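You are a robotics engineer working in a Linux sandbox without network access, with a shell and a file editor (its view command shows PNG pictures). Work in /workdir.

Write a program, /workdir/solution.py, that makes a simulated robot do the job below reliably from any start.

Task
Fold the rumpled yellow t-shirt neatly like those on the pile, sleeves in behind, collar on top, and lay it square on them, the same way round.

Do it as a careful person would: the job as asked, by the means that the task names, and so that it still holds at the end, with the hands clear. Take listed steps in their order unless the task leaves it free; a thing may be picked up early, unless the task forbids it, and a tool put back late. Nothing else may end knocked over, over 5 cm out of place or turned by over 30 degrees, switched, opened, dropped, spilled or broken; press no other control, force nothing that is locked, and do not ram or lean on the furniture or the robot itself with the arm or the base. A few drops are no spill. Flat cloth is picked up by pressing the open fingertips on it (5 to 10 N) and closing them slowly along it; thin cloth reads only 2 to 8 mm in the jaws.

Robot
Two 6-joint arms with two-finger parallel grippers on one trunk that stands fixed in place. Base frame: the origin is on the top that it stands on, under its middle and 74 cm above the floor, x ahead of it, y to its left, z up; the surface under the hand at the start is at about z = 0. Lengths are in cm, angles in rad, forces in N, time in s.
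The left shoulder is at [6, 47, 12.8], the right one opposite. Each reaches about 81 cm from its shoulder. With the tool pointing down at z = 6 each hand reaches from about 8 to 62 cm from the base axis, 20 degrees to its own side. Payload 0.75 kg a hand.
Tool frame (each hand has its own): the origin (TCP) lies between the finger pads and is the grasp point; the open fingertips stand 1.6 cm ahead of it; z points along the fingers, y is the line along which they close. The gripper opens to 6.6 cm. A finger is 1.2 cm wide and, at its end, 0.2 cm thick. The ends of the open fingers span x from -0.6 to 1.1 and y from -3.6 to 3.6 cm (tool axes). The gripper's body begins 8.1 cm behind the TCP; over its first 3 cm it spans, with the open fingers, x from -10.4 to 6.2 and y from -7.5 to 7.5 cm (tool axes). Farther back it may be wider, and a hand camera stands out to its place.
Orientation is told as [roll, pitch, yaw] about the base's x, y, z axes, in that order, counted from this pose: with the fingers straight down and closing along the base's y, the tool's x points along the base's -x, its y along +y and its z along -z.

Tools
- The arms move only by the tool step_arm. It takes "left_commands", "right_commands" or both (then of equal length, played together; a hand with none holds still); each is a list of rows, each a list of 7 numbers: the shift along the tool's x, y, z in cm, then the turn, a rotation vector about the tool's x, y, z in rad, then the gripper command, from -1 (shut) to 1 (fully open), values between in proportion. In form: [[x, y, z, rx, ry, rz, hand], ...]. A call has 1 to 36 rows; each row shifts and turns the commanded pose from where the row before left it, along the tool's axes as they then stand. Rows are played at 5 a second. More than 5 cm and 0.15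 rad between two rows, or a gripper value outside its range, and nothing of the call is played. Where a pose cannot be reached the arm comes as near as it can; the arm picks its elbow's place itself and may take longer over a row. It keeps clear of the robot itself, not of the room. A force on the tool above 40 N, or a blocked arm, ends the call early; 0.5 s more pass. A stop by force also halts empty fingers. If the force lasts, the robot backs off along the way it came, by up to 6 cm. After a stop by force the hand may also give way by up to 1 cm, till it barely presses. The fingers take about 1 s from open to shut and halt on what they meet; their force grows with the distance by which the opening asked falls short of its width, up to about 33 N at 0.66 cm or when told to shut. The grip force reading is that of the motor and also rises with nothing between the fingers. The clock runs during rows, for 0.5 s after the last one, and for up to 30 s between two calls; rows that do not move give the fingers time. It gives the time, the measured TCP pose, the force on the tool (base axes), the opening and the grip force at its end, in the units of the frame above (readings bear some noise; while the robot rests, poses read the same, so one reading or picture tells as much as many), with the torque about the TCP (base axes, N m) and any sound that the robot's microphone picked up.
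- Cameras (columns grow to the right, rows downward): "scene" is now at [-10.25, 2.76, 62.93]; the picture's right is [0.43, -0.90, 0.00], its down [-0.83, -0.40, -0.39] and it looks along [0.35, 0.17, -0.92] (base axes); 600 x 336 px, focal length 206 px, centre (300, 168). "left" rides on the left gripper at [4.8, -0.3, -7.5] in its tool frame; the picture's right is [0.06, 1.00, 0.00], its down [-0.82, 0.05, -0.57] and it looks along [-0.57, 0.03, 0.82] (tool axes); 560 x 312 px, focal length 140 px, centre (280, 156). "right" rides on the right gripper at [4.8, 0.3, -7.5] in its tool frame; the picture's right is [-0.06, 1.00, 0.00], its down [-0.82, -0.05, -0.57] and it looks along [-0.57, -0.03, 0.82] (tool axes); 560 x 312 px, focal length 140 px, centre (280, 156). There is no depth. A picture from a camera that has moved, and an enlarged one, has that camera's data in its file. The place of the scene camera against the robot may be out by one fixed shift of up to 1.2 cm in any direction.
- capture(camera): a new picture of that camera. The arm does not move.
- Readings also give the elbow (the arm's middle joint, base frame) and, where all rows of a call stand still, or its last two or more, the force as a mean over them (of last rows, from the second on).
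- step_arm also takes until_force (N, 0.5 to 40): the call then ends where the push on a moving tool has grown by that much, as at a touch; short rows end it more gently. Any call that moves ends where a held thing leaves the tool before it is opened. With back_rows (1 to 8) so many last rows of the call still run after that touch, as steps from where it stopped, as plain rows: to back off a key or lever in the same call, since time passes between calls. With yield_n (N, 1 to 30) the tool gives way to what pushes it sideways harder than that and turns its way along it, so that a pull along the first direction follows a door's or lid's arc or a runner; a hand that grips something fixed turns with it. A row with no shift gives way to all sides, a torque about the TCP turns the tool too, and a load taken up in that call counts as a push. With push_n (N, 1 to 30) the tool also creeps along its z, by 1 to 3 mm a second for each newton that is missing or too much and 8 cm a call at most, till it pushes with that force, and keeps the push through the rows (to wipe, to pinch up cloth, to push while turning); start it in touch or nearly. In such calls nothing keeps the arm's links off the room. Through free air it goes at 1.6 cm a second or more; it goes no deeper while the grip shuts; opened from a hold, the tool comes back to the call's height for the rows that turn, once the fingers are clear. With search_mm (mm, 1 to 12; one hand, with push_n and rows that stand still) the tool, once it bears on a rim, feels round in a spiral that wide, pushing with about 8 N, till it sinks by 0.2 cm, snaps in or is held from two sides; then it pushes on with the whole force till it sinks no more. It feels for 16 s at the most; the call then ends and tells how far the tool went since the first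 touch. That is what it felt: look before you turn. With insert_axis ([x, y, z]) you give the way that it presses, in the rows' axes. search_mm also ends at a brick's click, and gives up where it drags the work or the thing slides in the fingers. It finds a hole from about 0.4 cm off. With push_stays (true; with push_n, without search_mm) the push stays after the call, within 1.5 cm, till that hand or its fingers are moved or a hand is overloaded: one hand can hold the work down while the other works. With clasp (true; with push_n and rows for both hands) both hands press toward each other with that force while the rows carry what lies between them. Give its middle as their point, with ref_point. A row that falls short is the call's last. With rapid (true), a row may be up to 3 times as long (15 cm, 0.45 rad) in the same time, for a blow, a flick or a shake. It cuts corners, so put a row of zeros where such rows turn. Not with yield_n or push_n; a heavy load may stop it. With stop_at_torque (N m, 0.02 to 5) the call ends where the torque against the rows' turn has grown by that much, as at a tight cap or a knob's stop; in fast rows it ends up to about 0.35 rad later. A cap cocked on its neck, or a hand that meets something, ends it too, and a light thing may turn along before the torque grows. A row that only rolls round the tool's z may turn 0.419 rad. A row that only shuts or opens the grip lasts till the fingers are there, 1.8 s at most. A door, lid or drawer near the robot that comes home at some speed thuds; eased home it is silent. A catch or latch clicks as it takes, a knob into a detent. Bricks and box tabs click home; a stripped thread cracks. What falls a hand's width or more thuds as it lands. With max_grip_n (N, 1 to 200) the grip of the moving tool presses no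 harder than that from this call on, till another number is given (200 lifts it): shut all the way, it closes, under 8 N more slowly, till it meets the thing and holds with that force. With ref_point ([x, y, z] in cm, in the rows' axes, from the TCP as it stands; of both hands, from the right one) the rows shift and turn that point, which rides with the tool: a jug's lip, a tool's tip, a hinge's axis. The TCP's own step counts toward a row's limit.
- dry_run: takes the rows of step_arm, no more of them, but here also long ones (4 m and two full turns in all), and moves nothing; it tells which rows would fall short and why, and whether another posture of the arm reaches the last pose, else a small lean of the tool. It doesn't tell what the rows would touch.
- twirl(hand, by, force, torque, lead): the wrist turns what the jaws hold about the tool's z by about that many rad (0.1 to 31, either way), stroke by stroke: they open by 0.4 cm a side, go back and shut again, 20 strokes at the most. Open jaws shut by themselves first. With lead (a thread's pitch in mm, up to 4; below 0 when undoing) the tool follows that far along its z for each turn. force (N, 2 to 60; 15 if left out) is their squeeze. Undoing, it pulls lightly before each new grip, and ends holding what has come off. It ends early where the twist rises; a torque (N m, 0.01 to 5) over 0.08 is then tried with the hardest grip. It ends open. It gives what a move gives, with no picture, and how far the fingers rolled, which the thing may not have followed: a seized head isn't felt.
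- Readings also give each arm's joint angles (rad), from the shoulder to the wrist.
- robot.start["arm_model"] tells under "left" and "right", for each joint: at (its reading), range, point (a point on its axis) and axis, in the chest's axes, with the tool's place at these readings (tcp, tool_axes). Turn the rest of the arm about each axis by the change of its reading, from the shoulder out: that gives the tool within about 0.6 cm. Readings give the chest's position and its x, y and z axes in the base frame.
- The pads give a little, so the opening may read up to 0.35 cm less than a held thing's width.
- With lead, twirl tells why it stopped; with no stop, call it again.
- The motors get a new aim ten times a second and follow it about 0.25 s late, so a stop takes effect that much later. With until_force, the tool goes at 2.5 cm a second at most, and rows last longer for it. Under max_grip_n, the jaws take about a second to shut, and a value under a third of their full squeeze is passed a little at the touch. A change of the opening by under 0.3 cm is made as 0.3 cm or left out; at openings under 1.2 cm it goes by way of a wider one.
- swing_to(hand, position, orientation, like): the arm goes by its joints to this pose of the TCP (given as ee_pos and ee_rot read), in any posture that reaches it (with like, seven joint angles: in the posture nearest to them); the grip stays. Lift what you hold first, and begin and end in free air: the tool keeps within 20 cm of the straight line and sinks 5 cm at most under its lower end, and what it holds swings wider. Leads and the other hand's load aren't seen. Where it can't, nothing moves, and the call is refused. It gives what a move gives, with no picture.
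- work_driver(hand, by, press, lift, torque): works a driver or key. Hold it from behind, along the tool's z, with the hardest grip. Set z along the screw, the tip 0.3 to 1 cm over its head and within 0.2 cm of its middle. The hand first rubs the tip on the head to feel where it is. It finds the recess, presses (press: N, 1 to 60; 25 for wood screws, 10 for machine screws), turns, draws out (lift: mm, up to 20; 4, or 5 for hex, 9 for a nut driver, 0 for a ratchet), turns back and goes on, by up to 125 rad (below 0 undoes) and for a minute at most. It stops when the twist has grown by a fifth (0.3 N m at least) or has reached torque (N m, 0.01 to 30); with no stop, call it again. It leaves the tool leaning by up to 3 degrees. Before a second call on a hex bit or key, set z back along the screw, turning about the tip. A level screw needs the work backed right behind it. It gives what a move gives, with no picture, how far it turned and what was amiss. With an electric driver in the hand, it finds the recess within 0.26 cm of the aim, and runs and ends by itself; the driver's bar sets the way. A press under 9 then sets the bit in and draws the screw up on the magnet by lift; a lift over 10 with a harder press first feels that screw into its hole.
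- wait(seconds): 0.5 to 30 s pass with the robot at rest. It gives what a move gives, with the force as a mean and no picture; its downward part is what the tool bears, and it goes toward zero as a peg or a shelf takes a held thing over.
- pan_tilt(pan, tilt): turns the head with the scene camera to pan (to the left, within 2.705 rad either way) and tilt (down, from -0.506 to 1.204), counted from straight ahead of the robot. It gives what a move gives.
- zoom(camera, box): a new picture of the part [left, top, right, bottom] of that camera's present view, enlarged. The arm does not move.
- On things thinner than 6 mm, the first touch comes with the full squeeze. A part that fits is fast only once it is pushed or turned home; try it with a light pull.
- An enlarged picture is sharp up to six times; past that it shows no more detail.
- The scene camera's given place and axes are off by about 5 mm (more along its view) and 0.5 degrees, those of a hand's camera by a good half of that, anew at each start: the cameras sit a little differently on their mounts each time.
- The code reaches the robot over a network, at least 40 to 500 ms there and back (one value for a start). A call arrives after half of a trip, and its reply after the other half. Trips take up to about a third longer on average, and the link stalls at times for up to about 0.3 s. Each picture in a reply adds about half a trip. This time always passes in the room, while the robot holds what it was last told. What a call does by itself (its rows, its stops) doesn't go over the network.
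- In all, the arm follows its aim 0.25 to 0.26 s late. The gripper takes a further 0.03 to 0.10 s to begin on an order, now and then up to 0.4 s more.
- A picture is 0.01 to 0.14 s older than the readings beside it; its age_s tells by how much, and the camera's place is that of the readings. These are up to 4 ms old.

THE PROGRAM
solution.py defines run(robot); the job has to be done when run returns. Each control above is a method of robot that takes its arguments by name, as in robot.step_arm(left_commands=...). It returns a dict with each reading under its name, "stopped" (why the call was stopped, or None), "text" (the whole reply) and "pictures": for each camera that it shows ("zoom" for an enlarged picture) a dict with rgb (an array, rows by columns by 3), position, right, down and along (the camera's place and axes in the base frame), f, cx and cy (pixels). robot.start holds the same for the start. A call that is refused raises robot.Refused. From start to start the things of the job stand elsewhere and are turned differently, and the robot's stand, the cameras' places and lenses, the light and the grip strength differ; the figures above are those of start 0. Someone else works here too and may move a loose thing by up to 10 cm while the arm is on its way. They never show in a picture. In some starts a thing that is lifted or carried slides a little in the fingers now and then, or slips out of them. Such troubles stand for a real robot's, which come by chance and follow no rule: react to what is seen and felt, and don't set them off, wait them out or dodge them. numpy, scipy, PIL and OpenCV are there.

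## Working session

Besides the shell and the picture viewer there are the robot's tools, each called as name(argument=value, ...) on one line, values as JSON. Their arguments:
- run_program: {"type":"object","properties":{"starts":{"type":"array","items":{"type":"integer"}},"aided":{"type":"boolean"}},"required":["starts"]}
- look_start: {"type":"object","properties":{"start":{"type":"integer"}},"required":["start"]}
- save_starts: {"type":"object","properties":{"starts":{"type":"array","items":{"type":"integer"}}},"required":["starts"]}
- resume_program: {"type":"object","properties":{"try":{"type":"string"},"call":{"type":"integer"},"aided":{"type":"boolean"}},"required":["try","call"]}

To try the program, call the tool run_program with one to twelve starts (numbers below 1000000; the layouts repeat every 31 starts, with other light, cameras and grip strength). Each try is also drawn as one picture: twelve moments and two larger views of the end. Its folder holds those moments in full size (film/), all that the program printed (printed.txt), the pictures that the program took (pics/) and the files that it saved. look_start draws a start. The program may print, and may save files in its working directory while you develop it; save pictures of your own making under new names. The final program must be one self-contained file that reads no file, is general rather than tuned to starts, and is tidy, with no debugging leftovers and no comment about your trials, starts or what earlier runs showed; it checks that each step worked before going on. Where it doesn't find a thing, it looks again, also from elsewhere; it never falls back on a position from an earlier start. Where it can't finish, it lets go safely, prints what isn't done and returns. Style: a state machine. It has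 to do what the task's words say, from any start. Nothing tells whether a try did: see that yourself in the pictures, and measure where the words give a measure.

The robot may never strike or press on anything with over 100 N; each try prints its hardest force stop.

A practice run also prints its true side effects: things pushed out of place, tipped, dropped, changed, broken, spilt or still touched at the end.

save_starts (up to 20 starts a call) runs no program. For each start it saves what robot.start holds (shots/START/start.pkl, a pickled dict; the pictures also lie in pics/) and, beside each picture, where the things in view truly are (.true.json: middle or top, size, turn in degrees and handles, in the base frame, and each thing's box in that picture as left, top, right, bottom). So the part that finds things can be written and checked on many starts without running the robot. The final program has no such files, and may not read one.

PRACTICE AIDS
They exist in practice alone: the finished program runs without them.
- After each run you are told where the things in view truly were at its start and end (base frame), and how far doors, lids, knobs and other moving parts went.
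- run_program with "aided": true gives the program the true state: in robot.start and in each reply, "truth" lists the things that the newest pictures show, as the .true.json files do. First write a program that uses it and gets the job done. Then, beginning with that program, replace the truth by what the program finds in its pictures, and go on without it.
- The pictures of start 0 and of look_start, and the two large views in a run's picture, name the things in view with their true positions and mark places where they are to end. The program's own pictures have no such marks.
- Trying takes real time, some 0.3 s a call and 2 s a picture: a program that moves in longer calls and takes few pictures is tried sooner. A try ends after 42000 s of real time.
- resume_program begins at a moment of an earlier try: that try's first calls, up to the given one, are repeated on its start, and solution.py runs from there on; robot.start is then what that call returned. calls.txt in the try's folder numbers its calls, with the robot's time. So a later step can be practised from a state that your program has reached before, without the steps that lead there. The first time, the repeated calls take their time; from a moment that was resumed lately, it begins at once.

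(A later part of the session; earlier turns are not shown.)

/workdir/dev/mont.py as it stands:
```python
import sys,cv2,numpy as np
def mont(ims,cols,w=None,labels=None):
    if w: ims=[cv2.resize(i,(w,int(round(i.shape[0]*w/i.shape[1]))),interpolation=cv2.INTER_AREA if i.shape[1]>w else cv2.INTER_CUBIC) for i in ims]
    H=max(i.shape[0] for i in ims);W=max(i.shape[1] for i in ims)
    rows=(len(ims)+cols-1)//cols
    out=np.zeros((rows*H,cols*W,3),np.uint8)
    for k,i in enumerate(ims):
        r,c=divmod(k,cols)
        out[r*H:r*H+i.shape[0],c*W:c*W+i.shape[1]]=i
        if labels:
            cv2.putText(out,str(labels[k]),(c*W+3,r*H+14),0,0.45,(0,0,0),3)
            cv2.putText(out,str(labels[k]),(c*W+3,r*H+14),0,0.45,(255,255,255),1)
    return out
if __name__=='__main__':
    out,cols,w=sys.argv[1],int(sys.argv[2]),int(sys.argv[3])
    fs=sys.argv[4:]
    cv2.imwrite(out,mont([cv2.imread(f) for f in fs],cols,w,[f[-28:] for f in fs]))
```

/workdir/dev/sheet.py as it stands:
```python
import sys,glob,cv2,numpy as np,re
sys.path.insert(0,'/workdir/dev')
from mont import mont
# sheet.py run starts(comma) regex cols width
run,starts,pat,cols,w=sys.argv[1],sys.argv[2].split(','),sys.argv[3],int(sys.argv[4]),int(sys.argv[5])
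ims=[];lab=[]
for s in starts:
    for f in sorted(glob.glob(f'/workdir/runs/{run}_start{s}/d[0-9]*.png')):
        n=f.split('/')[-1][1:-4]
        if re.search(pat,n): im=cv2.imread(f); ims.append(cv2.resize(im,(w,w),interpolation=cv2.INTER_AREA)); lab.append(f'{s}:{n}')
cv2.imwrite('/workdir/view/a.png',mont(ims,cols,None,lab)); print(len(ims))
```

View /workdir/view/a.png

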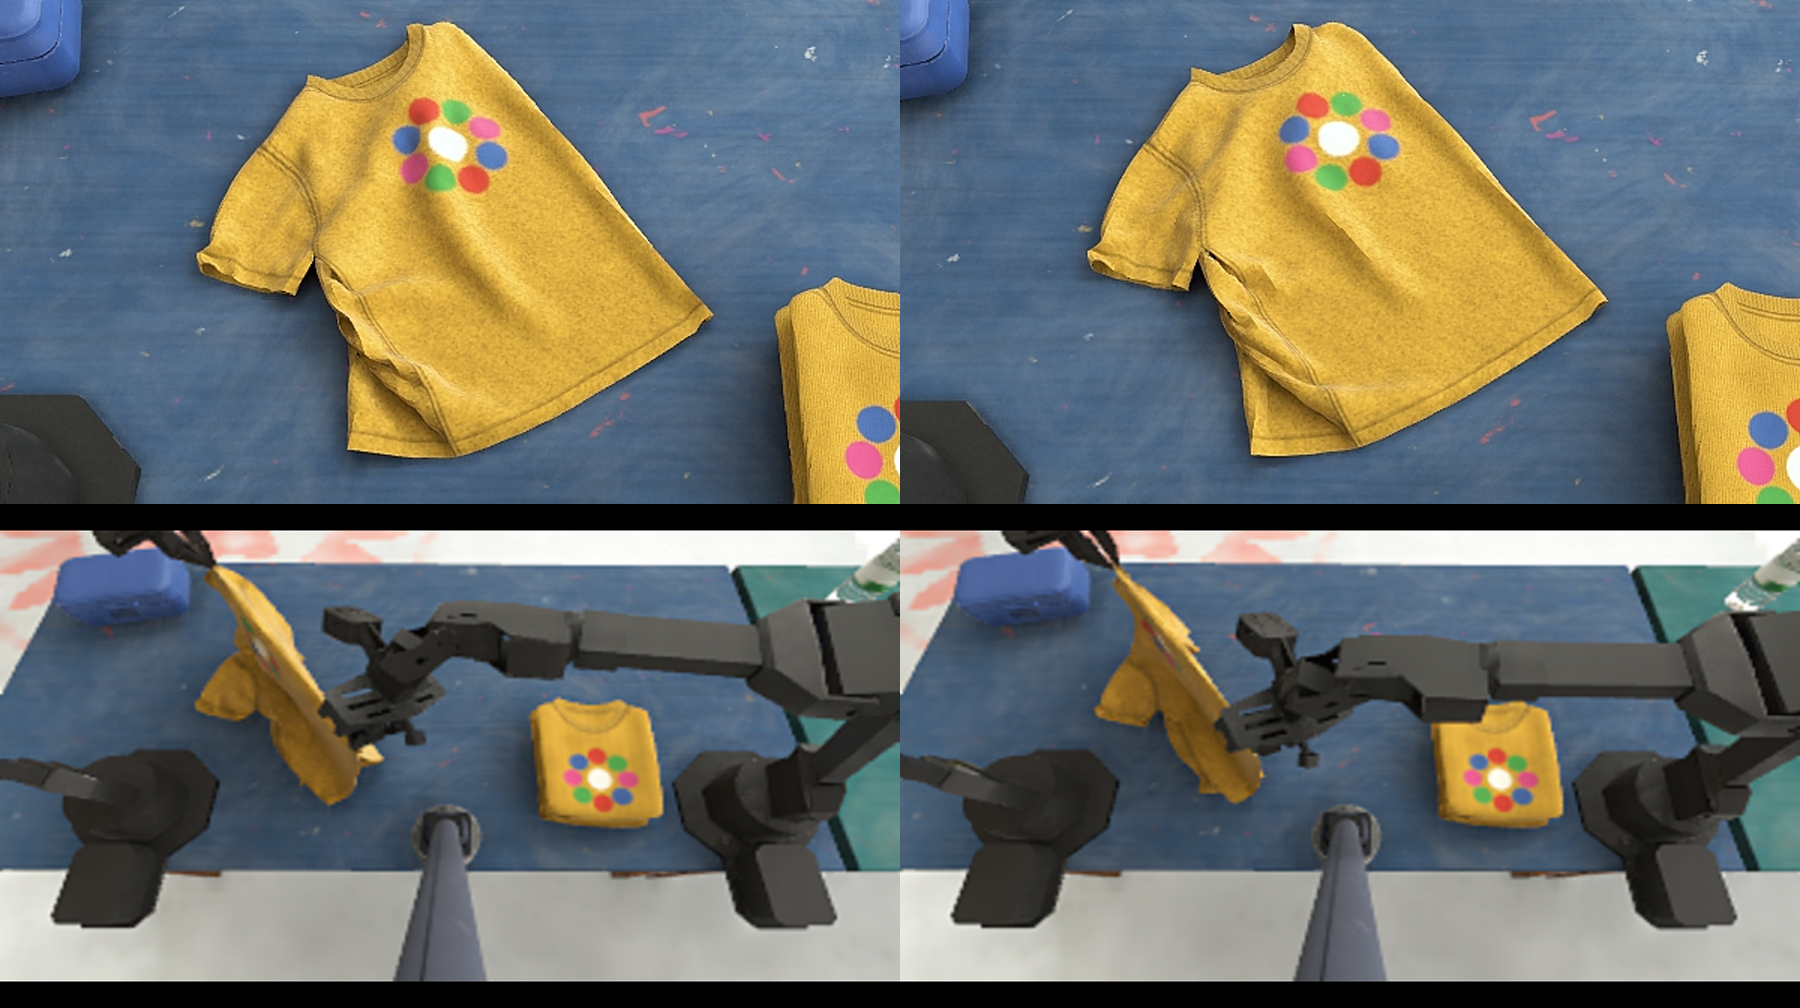

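View /workdir/view/b.png

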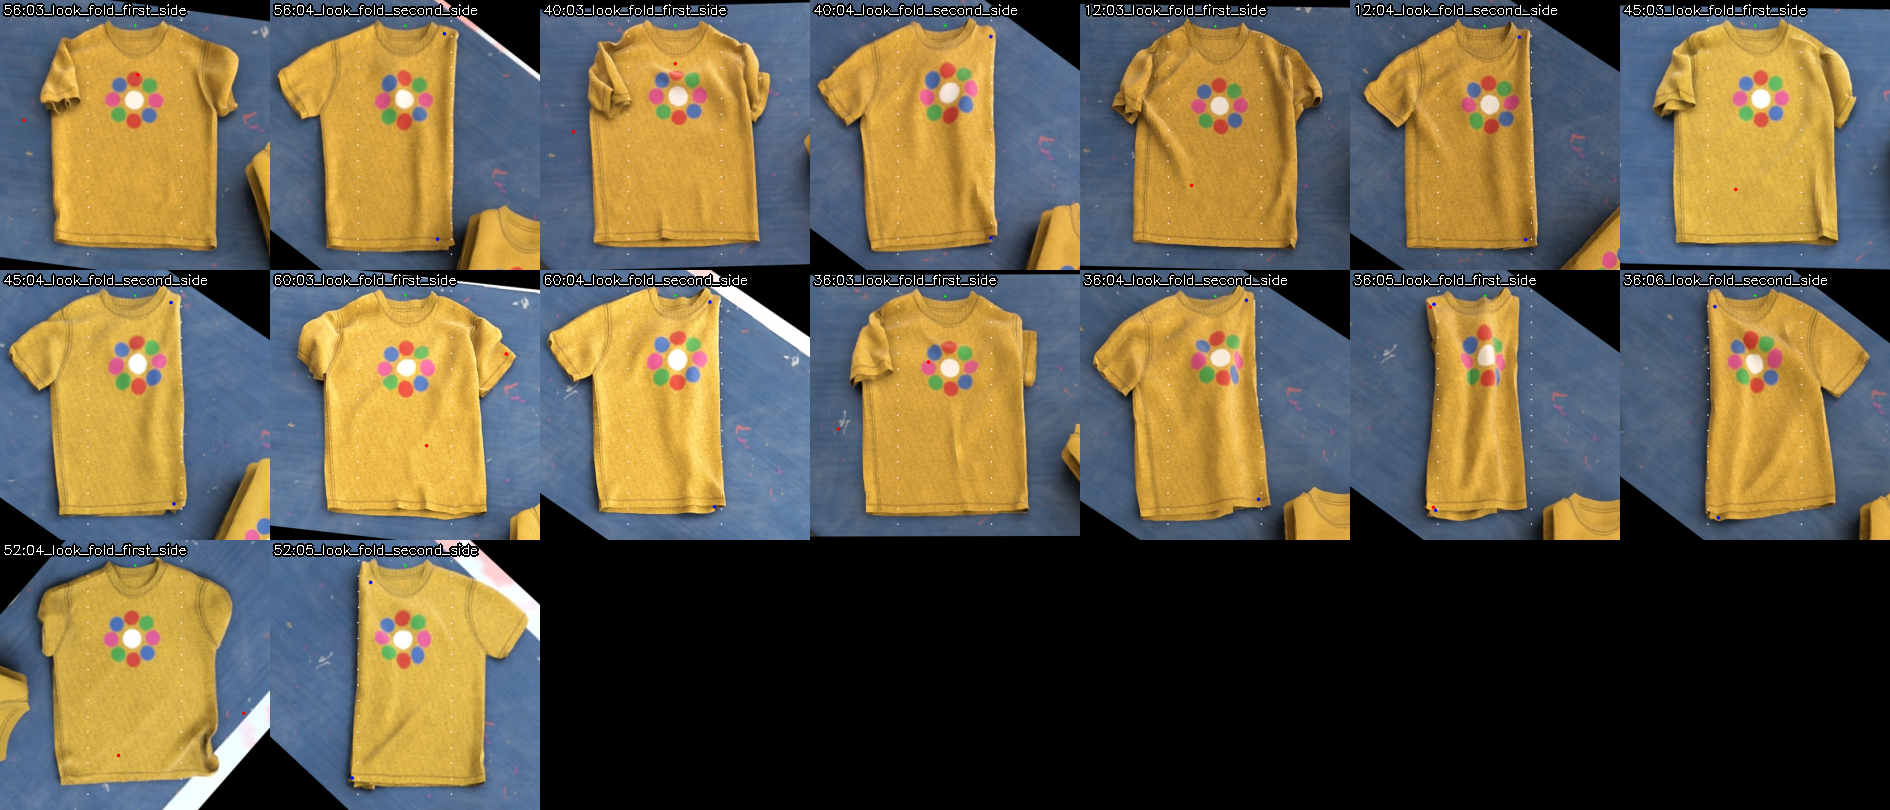

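```bash
cd /workdir; ls runs/026_start56 runs/026_start12 | grep '^d'; python dev/sheet.py 026 56,40,12,45,60 'look_lay_on|held|end|side$' 7 270; for s in 56 40 12 45 60; do grep -B1 'END pile' runs/026_start$s/log.txt | cut -c1-300; done
```

```text
d01_look_shake_out.png
d02_look_lay_by_shoulders.png
d03_look_fold_first_side.png
d04_look_fold_second_side.png
d05_look_fold_in_half.png
d06_look_shift_packet.png
d07_look_lay_on_pile.png
d08_held.png
d09_held.png
d10_held.png
d11_held.png
d12_end.png
d13_side.png
d01_look_shake_out.png
d02_look_lay_by_shoulders.png
d03_look_fold_first_side.png
d04_look_fold_second_side.png
d05_look_fold_in_half.png
d06_look_shift_packet.png
d07_look_lay_on_pile.png
d08_held.png
d09_held.png
d10_held.png
d11_held.png
d12_end.png
42
       truth  neck (-0.3 10.9 6.4) own (-7.8 7.8 6.4) (4.3 9.5 7.3) (-2.6 5.4 7.0) (2.4 6.2 7.7) top 9.9 open 0.29 corners (9.8 10.1 7.1) (-11.0 8.9 7.0) (-8.5 -10.3 7.9) (9.1 -9.1 7.2)
   END pile [24.38, -23.13, 0.38] State.DONE
       truth  neck (-1.5 9.7 6.4) own (-7.8 7.8 7.5) (5.8 7.9 7.1) (-1.9 6.4 8.7) (1.2 4.8 8.6) top 10.7 open 0.28 corners (10.7 9.6 7.6) (-10.5 9.2 9.0) (-7.9 -10.3 7.4) (9.9 -9.3 7.9)
   END pile [26.39, -23.42, 0.3] State.DONE
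       truth  neck (-1.3 10.1 7.6) own (-8.7 9.1 6.4) (10.0 9.3 5.6) (-4.4 5.4 7.0) (-4.8 6.5 8.2) top 10.4 open 0.28 corners (-9.8 9.4 7.3) (-7.6 -10.1 6.9) (8.7 -9.6 7.6) (11.0 9.1 5.8)
   END pile [29.67, -25.64, -0.2] State.DONE
       truth  neck (-1.3 10.5 6.9) own (-6.9 11.2 7.3) (7.6 7.3 6.7) (-3.3 7.3 8.2) (0.4 5.7 9.3) top 10.0 open 0.27 corners (9.9 8.6 6.5) (-11.0 9.9 8.7) (-8.5 -8.0 7.2) (7.6 -9.6 7.0)
   END pile [29.11, -24.58, 0.15] State.DONE
       truth  neck (-0.5 9.3 6.4) own (-5.7 -3.3 6.4) (6.3 9.5 7.2) (-5.2 3.2 8.1) (1.1 4.1 8.8) top 11.4 open 0.26 corners (9.2 7.5 6.9) (-11.1 6.8 5.8) (-9.0 -10.7 7.6) (9.5 -7.9 8.7)
   END pile [6.02, -21.99, 0.01] State.DONE
```

View /workdir/view/a.png

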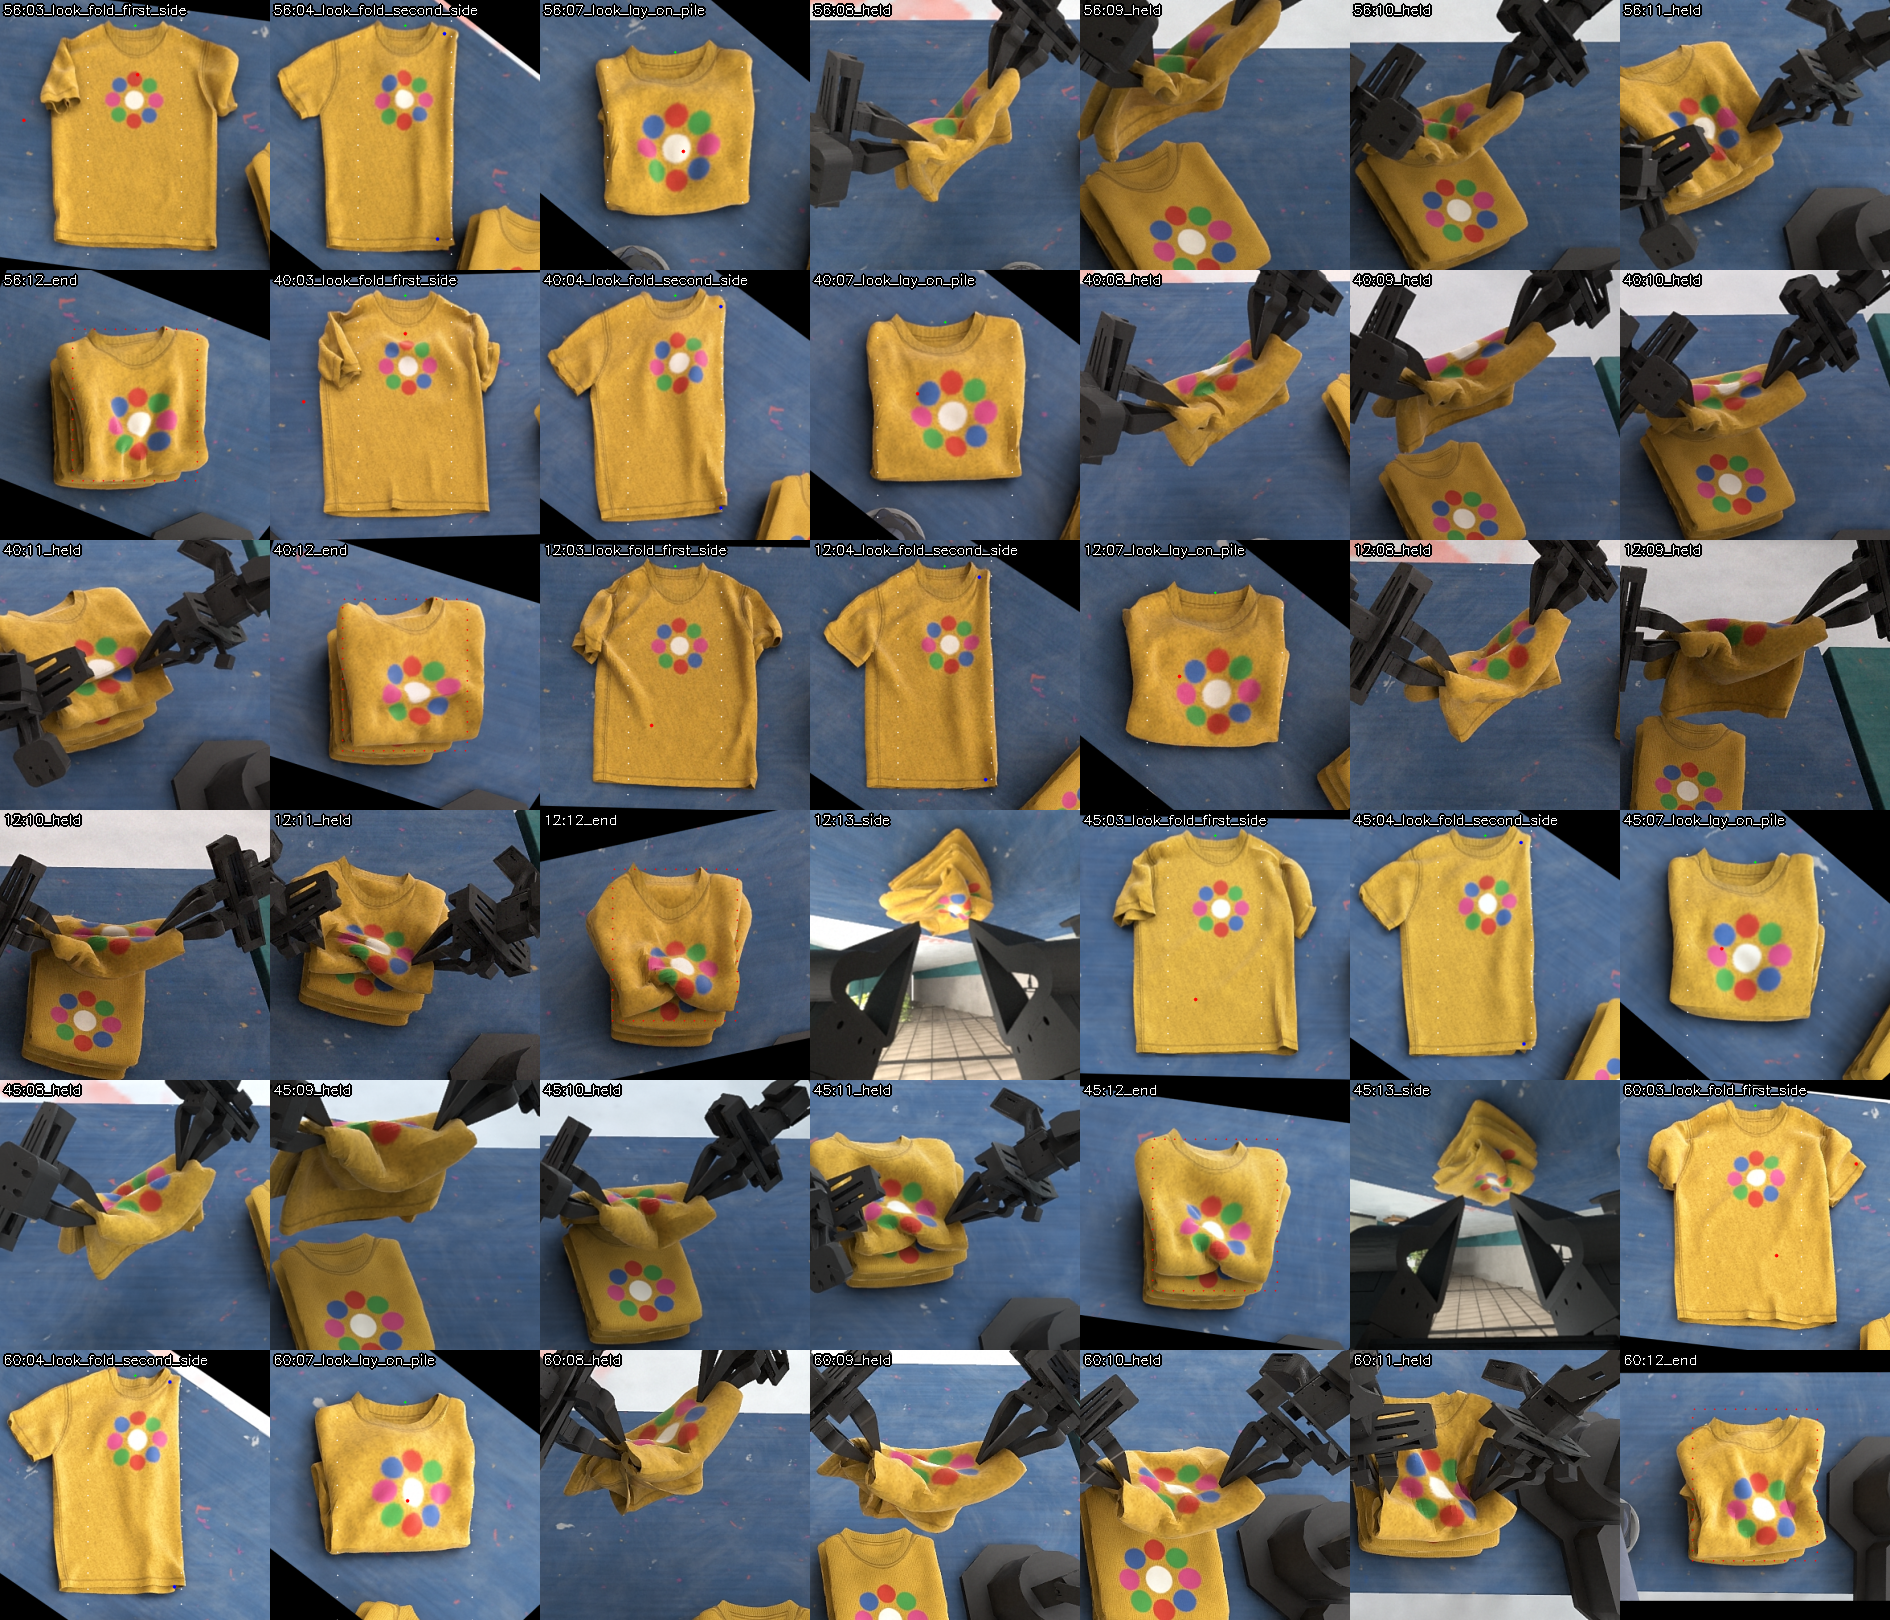

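```bash
cd /workdir; for s in 12 56 60; do echo == $s; awk '/FOLD_IN_HALF/{f=1} f' runs/026_start$s/log.txt | grep -v '^       truth hands' | cut -c1-290 | tail -32; done
```

```text
== 12
     press l r=39 tilt=30 z3.1 F4>z0.8 F12>z0.8 F13>z0.7 F8 e[-0.1 -0.1] W0.30 12s
     press r r=62 tilt=50 z3.2 F3>z-0.0 F4>z-0.1 F10>z-0.1 F12 e[-0.3  0.1] W0.52 12s
     carry [82] 154s/2913 l [39.8 24.4 12. ] lag[-0.3  0.1 -0.5] w0.30 q[ 0.4 -0.   2.1  0.7  0.8 -1. ] | r [49.3 11.6 10.9] lag[-0.3 -0.2 -1.6] w0.18 q[ 0.8  0.8  0.9  0.7  0.5 -1.2]
     carry [84] 158s/3077 l [17.2  6.9  8.5] lag[ 0.5  0.5 -0.5] w0.30 q[ 1.3 -0.   2.2 -0.2  0.4  0.6] | r [26.4 -6.4  7.9] lag[ 0.3 -0.4 -1.1] w0.18 q[ 1.   0.2  1.8  0.3  0.8 -0.7]
     carry [85] 160s/3174 l [12.6  3.4  1.4] lag[ 0.8  0.8 -0.5] w0.30 q[ 1.5  0.2  2.2 -0.9  0.2  1.4] | r [21.5 -9.4  2.2] lag[-0.  -0.3 -0.4] w0.22 q[ 1.   0.4  1.8  0.5  1.1 -0.8]
     laid [85] 160s/3174 l err[ 0.3  0.3 -0.1] w0.30 | r err[-0.3  0.   0.7] w0.22
   packet State.SHIFT_PACKET stay 5.0 {'left': (1.8, array([-3. ,  1.2])), 'right': (7.1, array([4. , 3.2]))}
[90] 167s/3348 look area 415 print 61 | folded (1, -1) len 20.7 top 1.2 hem(r 0.18 s -0.03) side-1(11.8..9.6 r 0.23 b 0.6) side1(9.4..6.8 r 0.25 b 0.4) print [  0.8 -13.4] wr 0
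       truth  neck (-0.6 0.2 0.2) own (-5.3 -10.8 0.2) (1.9 -10.3 0.4) (-6.3 -5.9 1.6) (-0.6 -6.6 2.2) top 3.9 open 0.29 corners (8.5 -0.6 0.5) (-12.1 -2.1 0.6) (-11.6 -18.8 1.2) (8.0 -19.9 1.1)
[90] 167s/3348 SHIFT_PACKET
   plan [1.8, 7.1] 2.0 ['left'] {'l': [(-142, 32), (-142, 32)]} 0.0s
     press l r=43 tilt=32 z4.6 F3>z3.2 F3>z1.2 F8>z1.2 F14>z1.3 F7>z1.0 F6 e[-0.2  0.3] W0.85 18s
     carry [100] 186s/3830 l [19.2 10.2  1.3] lag[ 0.6  0.1 -0.2] w0.81 q[ 1.4  0.1  2.3 -0.9  0.3 -0.3]
   packet State.LAY_ON_PILE stay 0.0 {'left': (1.8, array([-3.,  0.])), 'right': (1.9, array([3. , 2.4]))}
[106] 193s/3934 look area 418 print 63 | folded (1, -1) len 20.6 top 1.3 hem(r 0.23 s -0.03) side-1(11.7..10.0 r 0.33 b 0.8) side1(9.4..7.7 r 0.33 b 0.6) print [  0.6 -13.1] wr 0
       truth  neck (-0.5 0.2 0.2) own (-5.1 -10.4 0.1) (2.3 -10.3 0.4) (-5.9 -5.5 1.5) (-0.5 -6.4 2.2) top 4.0 open 0.29 corners (9.3 -1.2 0.5) (-12.1 -2.0 0.6) (-11.9 -18.4 1.6) (8.2 -19.8 1.3)
[106] 193s/3934 LAY_ON_PILE
   plan [0.0, 0.0] 21.9 [] {'l': [(0.5, -0.2, -0.8), (0.5, -0.4, -0.7), (1.0, 0.2, -0.0), (0.7, 0.2, -0.7)], 'r': [(0.5, -0.0, -0.8), (0.9, -0.2, -0.4), (0.7, -0.3, -0.6), (0.5, 0.0, -0.8)]} 0.1s
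     press l r=42 tilt=35 z4.8 F3>z3.3 F2>z1.3 F14>z1.3 F10>z1.1 F4>z0.8 F1 e[-0.5  0.3] W0.81 20s
     press r r=47 tilt=32 z4.9 F3>z3.4 F3>z1.0 F3>z0.7 F13>z0.7 F10>z0.4 F7>z-0.0 F6 e[ 0.2 -0.3] W0.81 19s
     carry [125] 235s/5126 l [18.2  8.7 22.6] lag[ 0.2 -0.2 -1.6] w0.74 q[ 1.1 -0.3  2.   0.4  0.9  1.7] | r [25.7 -0.6 22.2] lag[-0.1  0.1 -2. ] w0.78 q[0.8 0.6 1.1 1.1 1.7 0.4]
   find_pile err 0.27 shift 0.1
     carry [129] 241s/5232 l [ 40.8 -22.1  21.6] lag[ 0.4 -0.6 -2.6] w0.70 q[0.9 1.  0.6 1.4 0.6 0.6] | r [ 38.1 -33.6  24.1] lag[ 0.1  0.1 -0.1] w0.78 q[-0.1  0.1  1.7  0.9  1.7  0.3]
     carry [131] 243s/5277 l [ 35.1 -20.   12.5] lag[ 0.4 -0.3 -3.9] w0.70 q[1.  0.9 0.9 0.9 0.6 1.1] | r [ 32.8 -32.8  14.4] lag[ 0.3 -0.2 -0.1] w0.78 q[-0.1 -0.   2.1  0.9  1.5  0.1]
     carry [133] 246s/5348 l [ 26.9 -17.9   7.4] lag[ 1.5  0.4 -2.3] w0.70 q[1.2 0.8 1.1 0.4 0.6 1. ] | r [ 23.3 -30.6   7.9] lag[ 0.3 -0.1  0.1] w0.74 q[ 0.3 -0.5  2.6  0.7  0.8  0.1]
     laid [134] 246s/5355 l err[ 1.1  0.6 -0.3] w0.70 | r err[0.  0.1 0.2] w0.74
[136] 250s/5468 CHECK_PILE
       truth  neck (-1.3 10.1 7.6) own (-8.7 9.1 6.4) (10.0 9.3 5.6) (-4.4 5.4 7.0) (-4.8 6.5 8.2) top 10.4 open 0.28 corners (-9.8 9.4 7.3) (-7.6 -10.1 6.9) (8.7 -9.6 7.6) (11.0 9.1 5.8)
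   END pile [29.67, -25.64, -0.2] State.DONE
[139] 254s/5479 DONE
The shirt lies folded on the pile.
FINISHED [142] 261s/5493 setbacks 0
== 56
     carry [85] 141s/2752 l [16.5  5.4  8.6] lag[ 0.5  0.6 -0.4] w0.20 q[ 1.4 -0.   2.2 -0.3  0.4  0.7] | r [25.9 -7.3  9.1] lag[ 0.4 -0.   0.1] w0.36 q[1.1 0.2 1.7 0.1 1.  2.1]
     carry [86] 143s/2801 l [11.4  1.3  1.7] lag[ 0.2  0.5 -0.2] w0.18 q[1.4 0.2 2.1 0.4 0.2 0.1] | r [ 21.3 -10.3   1.7] lag[0.5 0.3 0.3] w0.36 q[1.1 0.2 2.  0.2 0.8 2. ]
     laid [86] 143s/2801 l err[-0.3 -0.1  0.2] w0.18 | r err[0.1 0.3 0.2] w0.36
   find_pile err 0.23 shift 1.3
   packet State.SHIFT_PACKET stay 74.1 {'left': (2.4, array([-8. ,  3.2])), 'right': (36.1, array([14. , 11.2]))}
[91] 149s/2937 look area 436 print 65 | folded (1, -1) len 21.8 top 1.2 hem(r 0.24 s 0.06) side-1(10.3..8.9 r 0.50 b 1.0) side1(10.3..8.9 r 0.14 b 0.2) print [  0.5 -13. ] wr 0
       truth  neck (0.1 0.1 0.2) own (-4.9 -9.4 0.1) (1.1 -9.5 0.2) (-3.5 -6.1 1.2) (3.8 -6.1 2.1) top 3.6 open 0.3 corners (9.5 -0.7 0.7) (-9.7 -0.3 0.9) (-9.5 -19.9 1.6) (9.1 -20.5 1.8)
[91] 149s/2937 SHIFT_PACKET
   plan [2.4, 36.1] 2.2 ['left'] {'l': [(-140, 32), (-140, 32)]} 0.0s
   SLOW 100 step_arm 6.9 s sim 397 s real
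     press l r=43 tilt=32 z5.4 F3>z3.8 F2>z1.2 F12>z1.2 F12>z1.0 F6>z0.6 F4 e[-0.1  0.4] W0.86 21s
     carry [101] 172s/3727 l [15.6 14.6  0.9] lag[ 0.7 -0.1  0.2] w0.82 q[ 1.5 -0.   2.5 -1.1  0.4 -0. ]
   packet State.LAY_ON_PILE stay 0.0 {'left': (1.8, array([-3.,  0.])), 'right': (2.6, array([7. , 5.6]))}
[107] 178s/3822 look area 425 print 62 | folded (1, -1) len 21.6 top 1.4 hem(r 0.33 s 0.07) side-1(10.1..7.9 r 0.17 b 0.4) side1(10.6..8.4 r 0.14 b 0.2) print [  0.5 -12.6] wr 0
       truth  neck (0.0 0.3 0.2) own (-4.5 -8.6 0.1) (1.6 -9.2 0.2) (-2.9 -5.5 1.2) (4.2 -5.7 2.1) top 3.7 open 0.29 corners (9.7 -0.3 0.8) (-9.8 -0.8 0.8) (-8.6 -20.4 0.4) (9.5 -20.1 1.9)
[107] 178s/3822 LAY_ON_PILE
   plan [0.0, 0.0] 10.5 [] {'l': [(0.5, -0.0, -0.8), (0.7, -0.3, -0.6), (0.7, -0.3, -0.6), (0.7, -0.0, -0.7)], 'r': [(0.5, -0.0, -0.8), (0.9, -0.2, -0.4), (0.7, -0.3, -0.6), (0.5, -0.0, -0.8)]} 0.1s
     press l r=38 tilt=32 z5.2 F4>z3.8 F4>z1.2 F12>z1.2 F12>z0.9 F4>z0.5 F3 e[0.  0.6] W0.90 13s
     press r r=50 tilt=32 z4.7 F2>z3.3 F4>z1.0 F3>z0.9 F16>z0.9 F13>z0.7 F5>z0.3 F6 e[ 0.2 -0.3] W0.94 14s
     carry [127] 209s/4735 l [14.7 12.1 23.2] lag[ 0.2  0.3 -1. ] w0.86 q[ 1.4 -0.5  2.3 -0.1  0.5 -0.8] | r [21.6  3.5 22.1] lag[-0.2  0.3 -2.1] w0.86 q[0.9 0.6 1.1 1.1 1.6 0.5]
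   find_pile err 0.23 shift 0.0
     carry [131] 214s/4928 l [ 30.5 -14.5  23.5] lag[-0.3 -0.  -0.7] w0.84 q[ 1.1  0.6  0.9  0.6  0.9 -1.7] | r [ 35.1 -24.6  23.6] lag[ 0.1  0.3 -0.6] w0.86 q[0.3 0.3 1.4 0.8 1.9 0.2]
     carry [133] 216s/4979 l [ 26.5 -16.3  15.1] lag[0.4 0.2 0. ] w0.84 q[ 1.1  0.6  1.2  0.7  0.6 -1.8] | r [ 29.9 -27.   14.7] lag[ 0.   0.2 -0.3] w0.86 q[ 0.2  0.2  1.9  0.7  1.7 -0.1]
     carry [135] 218s/5052 l [ 17.4 -19.8   7.1] lag[ 0.8  0.5 -0.6] w0.84 q[ 1.5  0.7  1.1 -0.4  0.5 -1. ] | r [ 21.2 -30.7   7.9] lag[ 0.1  0.1 -0. ] w0.84 q[ 0.3 -0.3  2.5  0.6  1.1 -0.4]
     laid [136] 218s/5055 l err[ 0.4  0.3 -0.6] w0.84 | r err[ 0.1 -0.2  0.2] w0.84
[138] 221s/5124 CHECK_PILE
       truth  neck (-0.3 10.9 6.4) own (-7.8 7.8 6.4) (4.3 9.5 7.3) (-2.6 5.4 7.0) (2.4 6.2 7.7) top 9.9 open 0.29 corners (9.8 10.1 7.1) (-11.0 8.9 7.0) (-8.5 -10.3 7.9) (9.1 -9.1 7.2)
   END pile [24.38, -23.13, 0.38] State.DONE
[141] 225s/5132 DONE
The shirt lies folded on the pile.
   TEXT 143 right hand out of reach, approached as far as the arm can: row 2 (row 2: the arm can't take that pose from this posture; short by 0.9 cm and 0.122 rad)
FINISHED [143] 229s/5139 setbacks 0
== 60
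     press r r=58 tilt=30 z3.0 F3>z0.0 F5>z-0.0 F11>z-0.1 F10 e[0.  0.2] W0.36 14s
     carry [82] 177s/3389 l [42.9 17.6 11.3] lag[-0.4 -0.  -1.2] w0.29 q[ 0.6  0.1  1.9  0.3  0.6 -0.6] | r [51.5  5.4 10.4] lag[-0.3 -0.3 -2.1] w0.32 q[ 0.7  0.7  1.2  1.   0.5 -2. ]
     carry [84] 181s/3575 l [19.8  1.1  8.6] lag[ 0.4  0.6 -0.4] w0.29 q[ 1.4  0.2  1.9 -0.6  0.6  0.9] | r [ 28.2 -11.7   8.2] lag[ 0.3 -0.2 -0.8] w0.32 q[ 0.7  0.1  2.   0.7  0.9 -1.7]
     carry [85] 183s/3645 l [14.6 -3.5  2.2] lag[ 0.2 -0.1  0.2] w0.29 q[ 1.5  0.4  1.9 -0.5  0.3  1. ] | r [ 23.  -14.8   1.9] lag[-0.2 -0.3 -0.3] w0.32 q[ 0.7  0.2  2.1  0.8  0.9 -1.8]
     laid [85] 183s/3645 l err[-0.2 -0.8  0.7] w0.29 | r err[-0.4 -0.1  0.4] w0.32
   packet State.SHIFT_PACKET stay 3.3 {'left': (2.2, array([-3. ,  2.4])), 'right': (2.2, array([5., 4.]))}
[90] 191s/3747 look area 396 print 62 | folded (1, -1) len 19.5 top 1.5 hem(r 0.05 s 0.05) side-1(11.4..9.4 r 0.36 b 0.8) side1(9.3..7.2 r 0.33 b 0.3) print [  0.4 -11.6] wr 0
       truth  neck (-0.9 0.4 0.2) own (-7.3 -12.8 0.1) (1.5 -10.9 0.1) (-6.8 -6.5 2.1) (0.7 -5.1 2.4) top 4.6 open 0.28 corners (7.3 0.0 1.7) (-11.6 -0.5 1.2) (-9.9 -19.5 0.7) (8.1 -18.7 0.8)
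[90] 191s/3747 SHIFT_PACKET
   plan [2.2, 2.2] 1.9 ['right'] {'r': [(34, 32), (34, 32)]} 0.0s
     press r r=45 tilt=32 z5.0 F4>z3.5 F3>z1.1 F2>z0.8 F14>z0.8 F13>z0.8 F7>z0.7 F8 e[-0.1 -0.2] W0.94 19s
     carry [100] 211s/4213 r [ 34.9 -10.8   0.8] lag[-0.5  0.1  0.1] w0.92 q[ 0.7  0.5  1.7  0.6  1.  -0.3]
   packet State.LAY_ON_PILE stay 0.3 {'left': (1.8, array([-3. ,  1.8])), 'right': (2.1, array([3., 0.]))}
[106] 219s/4346 look area 405 print 60 | folded (1, -1) len 19.9 top 1.2 hem(r 0.08 s 0.03) side-1(11.8..10.8 r 0.42 b 0.9) side1(9.1..8.1 r 0.22 b 0.1) print [  0.6 -12.1] wr 0
       truth  neck (-1.2 0.1 0.2) own (-7.9 -13.2 0.1) (1.0 -11.0 0.1) (-7.2 -6.9 2.1) (0.3 -5.4 2.0) top 4.5 open 0.28 corners (7.1 -0.2 1.5) (-11.7 -0.9 1.2) (-10.3 -20.0 1.1) (8.3 -18.7 0.4)
[106] 219s/4346 LAY_ON_PILE
   plan [0.0, 0.0] 12.9 [] {'l': [(0.5, 0.0, -0.8), (0.5, -0.4, -0.7), (0.7, -0.3, -0.6), (0.5, -0.3, -0.8)], 'r': [(0.5, -0.0, -0.8), (0.9, -0.2, -0.4), (0.5, -0.4, -0.7), (0.4, -0.5, -0.7)]} 0.1s
     press l r=54 tilt=32 z5.1 F3>z3.7 F3>z1.0 F3>z0.9 F18>z0.9 F14>z0.7 F6>z0.6 F9 e[-0.5 -0. ] W0.90 18s
     press r r=42 tilt=32 z5.1 F2>z3.6 F2>z1.1 F3>z0.8 F14>z0.8 F13>z0.6 F4>z0.3 F6 e[ 0.2 -0.4] W0.71 16s
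     carry [125] 257s/5289 l [26.4 -1.5 22.6] lag[-0.2 -0.2 -1.6] w0.82 q[1.  0.1 1.5 0.5 0.9 1.7] | r [ 34.  -10.7  23.3] lag[-0.2  0.2 -0.9] w0.63 q[0.5 0.6 1.1 1.  1.9 0.3]
   find_pile err 0.19 shift 0.1
     carry [129] 264s/5398 l [ 16.5 -15.7  23.3] lag[ 0.4  0.1 -0.9] w0.80 q[1.2 0.5 1.  0.7 1.  1.3] | r [ 16.3 -28.   24. ] lag[ 0.1 -0.  -0.2] w0.63 q[ 0.4 -0.5  2.1  0.7  1.7  0.5]
     carry [131] 266s/5459 l [ 10.6 -16.   13.4] lag[ 0.3 -0.1 -1.8] w0.80 q[1.3 0.5 1.3 0.9 0.7 1.1] | r [ 11.  -28.2  14.5] lag[ 0.4 -0.2 -0.1] w0.63 q[ 0.5 -0.6  2.5  0.7  1.4  0.4]
     carry [133] 270s/5574 l [  1.4 -15.6   8.7] lag[ 0.6  0.3 -0.8] w0.76 q[1.5 0.7 1.1 0.4 1.  1.2] | r [  1.4 -28.    7.6] lag[ 0.5 -0.  -0.3] w0.63 q[ 1.  -0.6  2.8  0.8  1.1  0.4]
     laid [134] 270s/5595 l err[0.3 0.4 1. ] w0.76 | r err[ 0.1  0.1 -0.1] w0.63
[136] 275s/5719 CHECK_PILE
       truth  neck (-0.5 9.3 6.4) own (-5.7 -3.3 6.4) (6.3 9.5 7.2) (-5.2 3.2 8.1) (1.1 4.1 8.8) top 11.4 open 0.26 corners (9.2 7.5 6.9) (-11.1 6.8 5.8) (-9.0 -10.7 7.6) (9.5 -7.9 8.7)
   END pile [6.02, -21.99, 0.01] State.DONE
[140] 280s/5732 DONE
The shirt lies folded on the pile.
   TEXT 142 right hand out of reach, approached as far as the arm can: row 10 (row 10: joint 5 at its end (1 is at the shoulder); short by 0.5 cm and 0.14 rad)
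FINISHED [142] 288s/5741 setbacks 0
```

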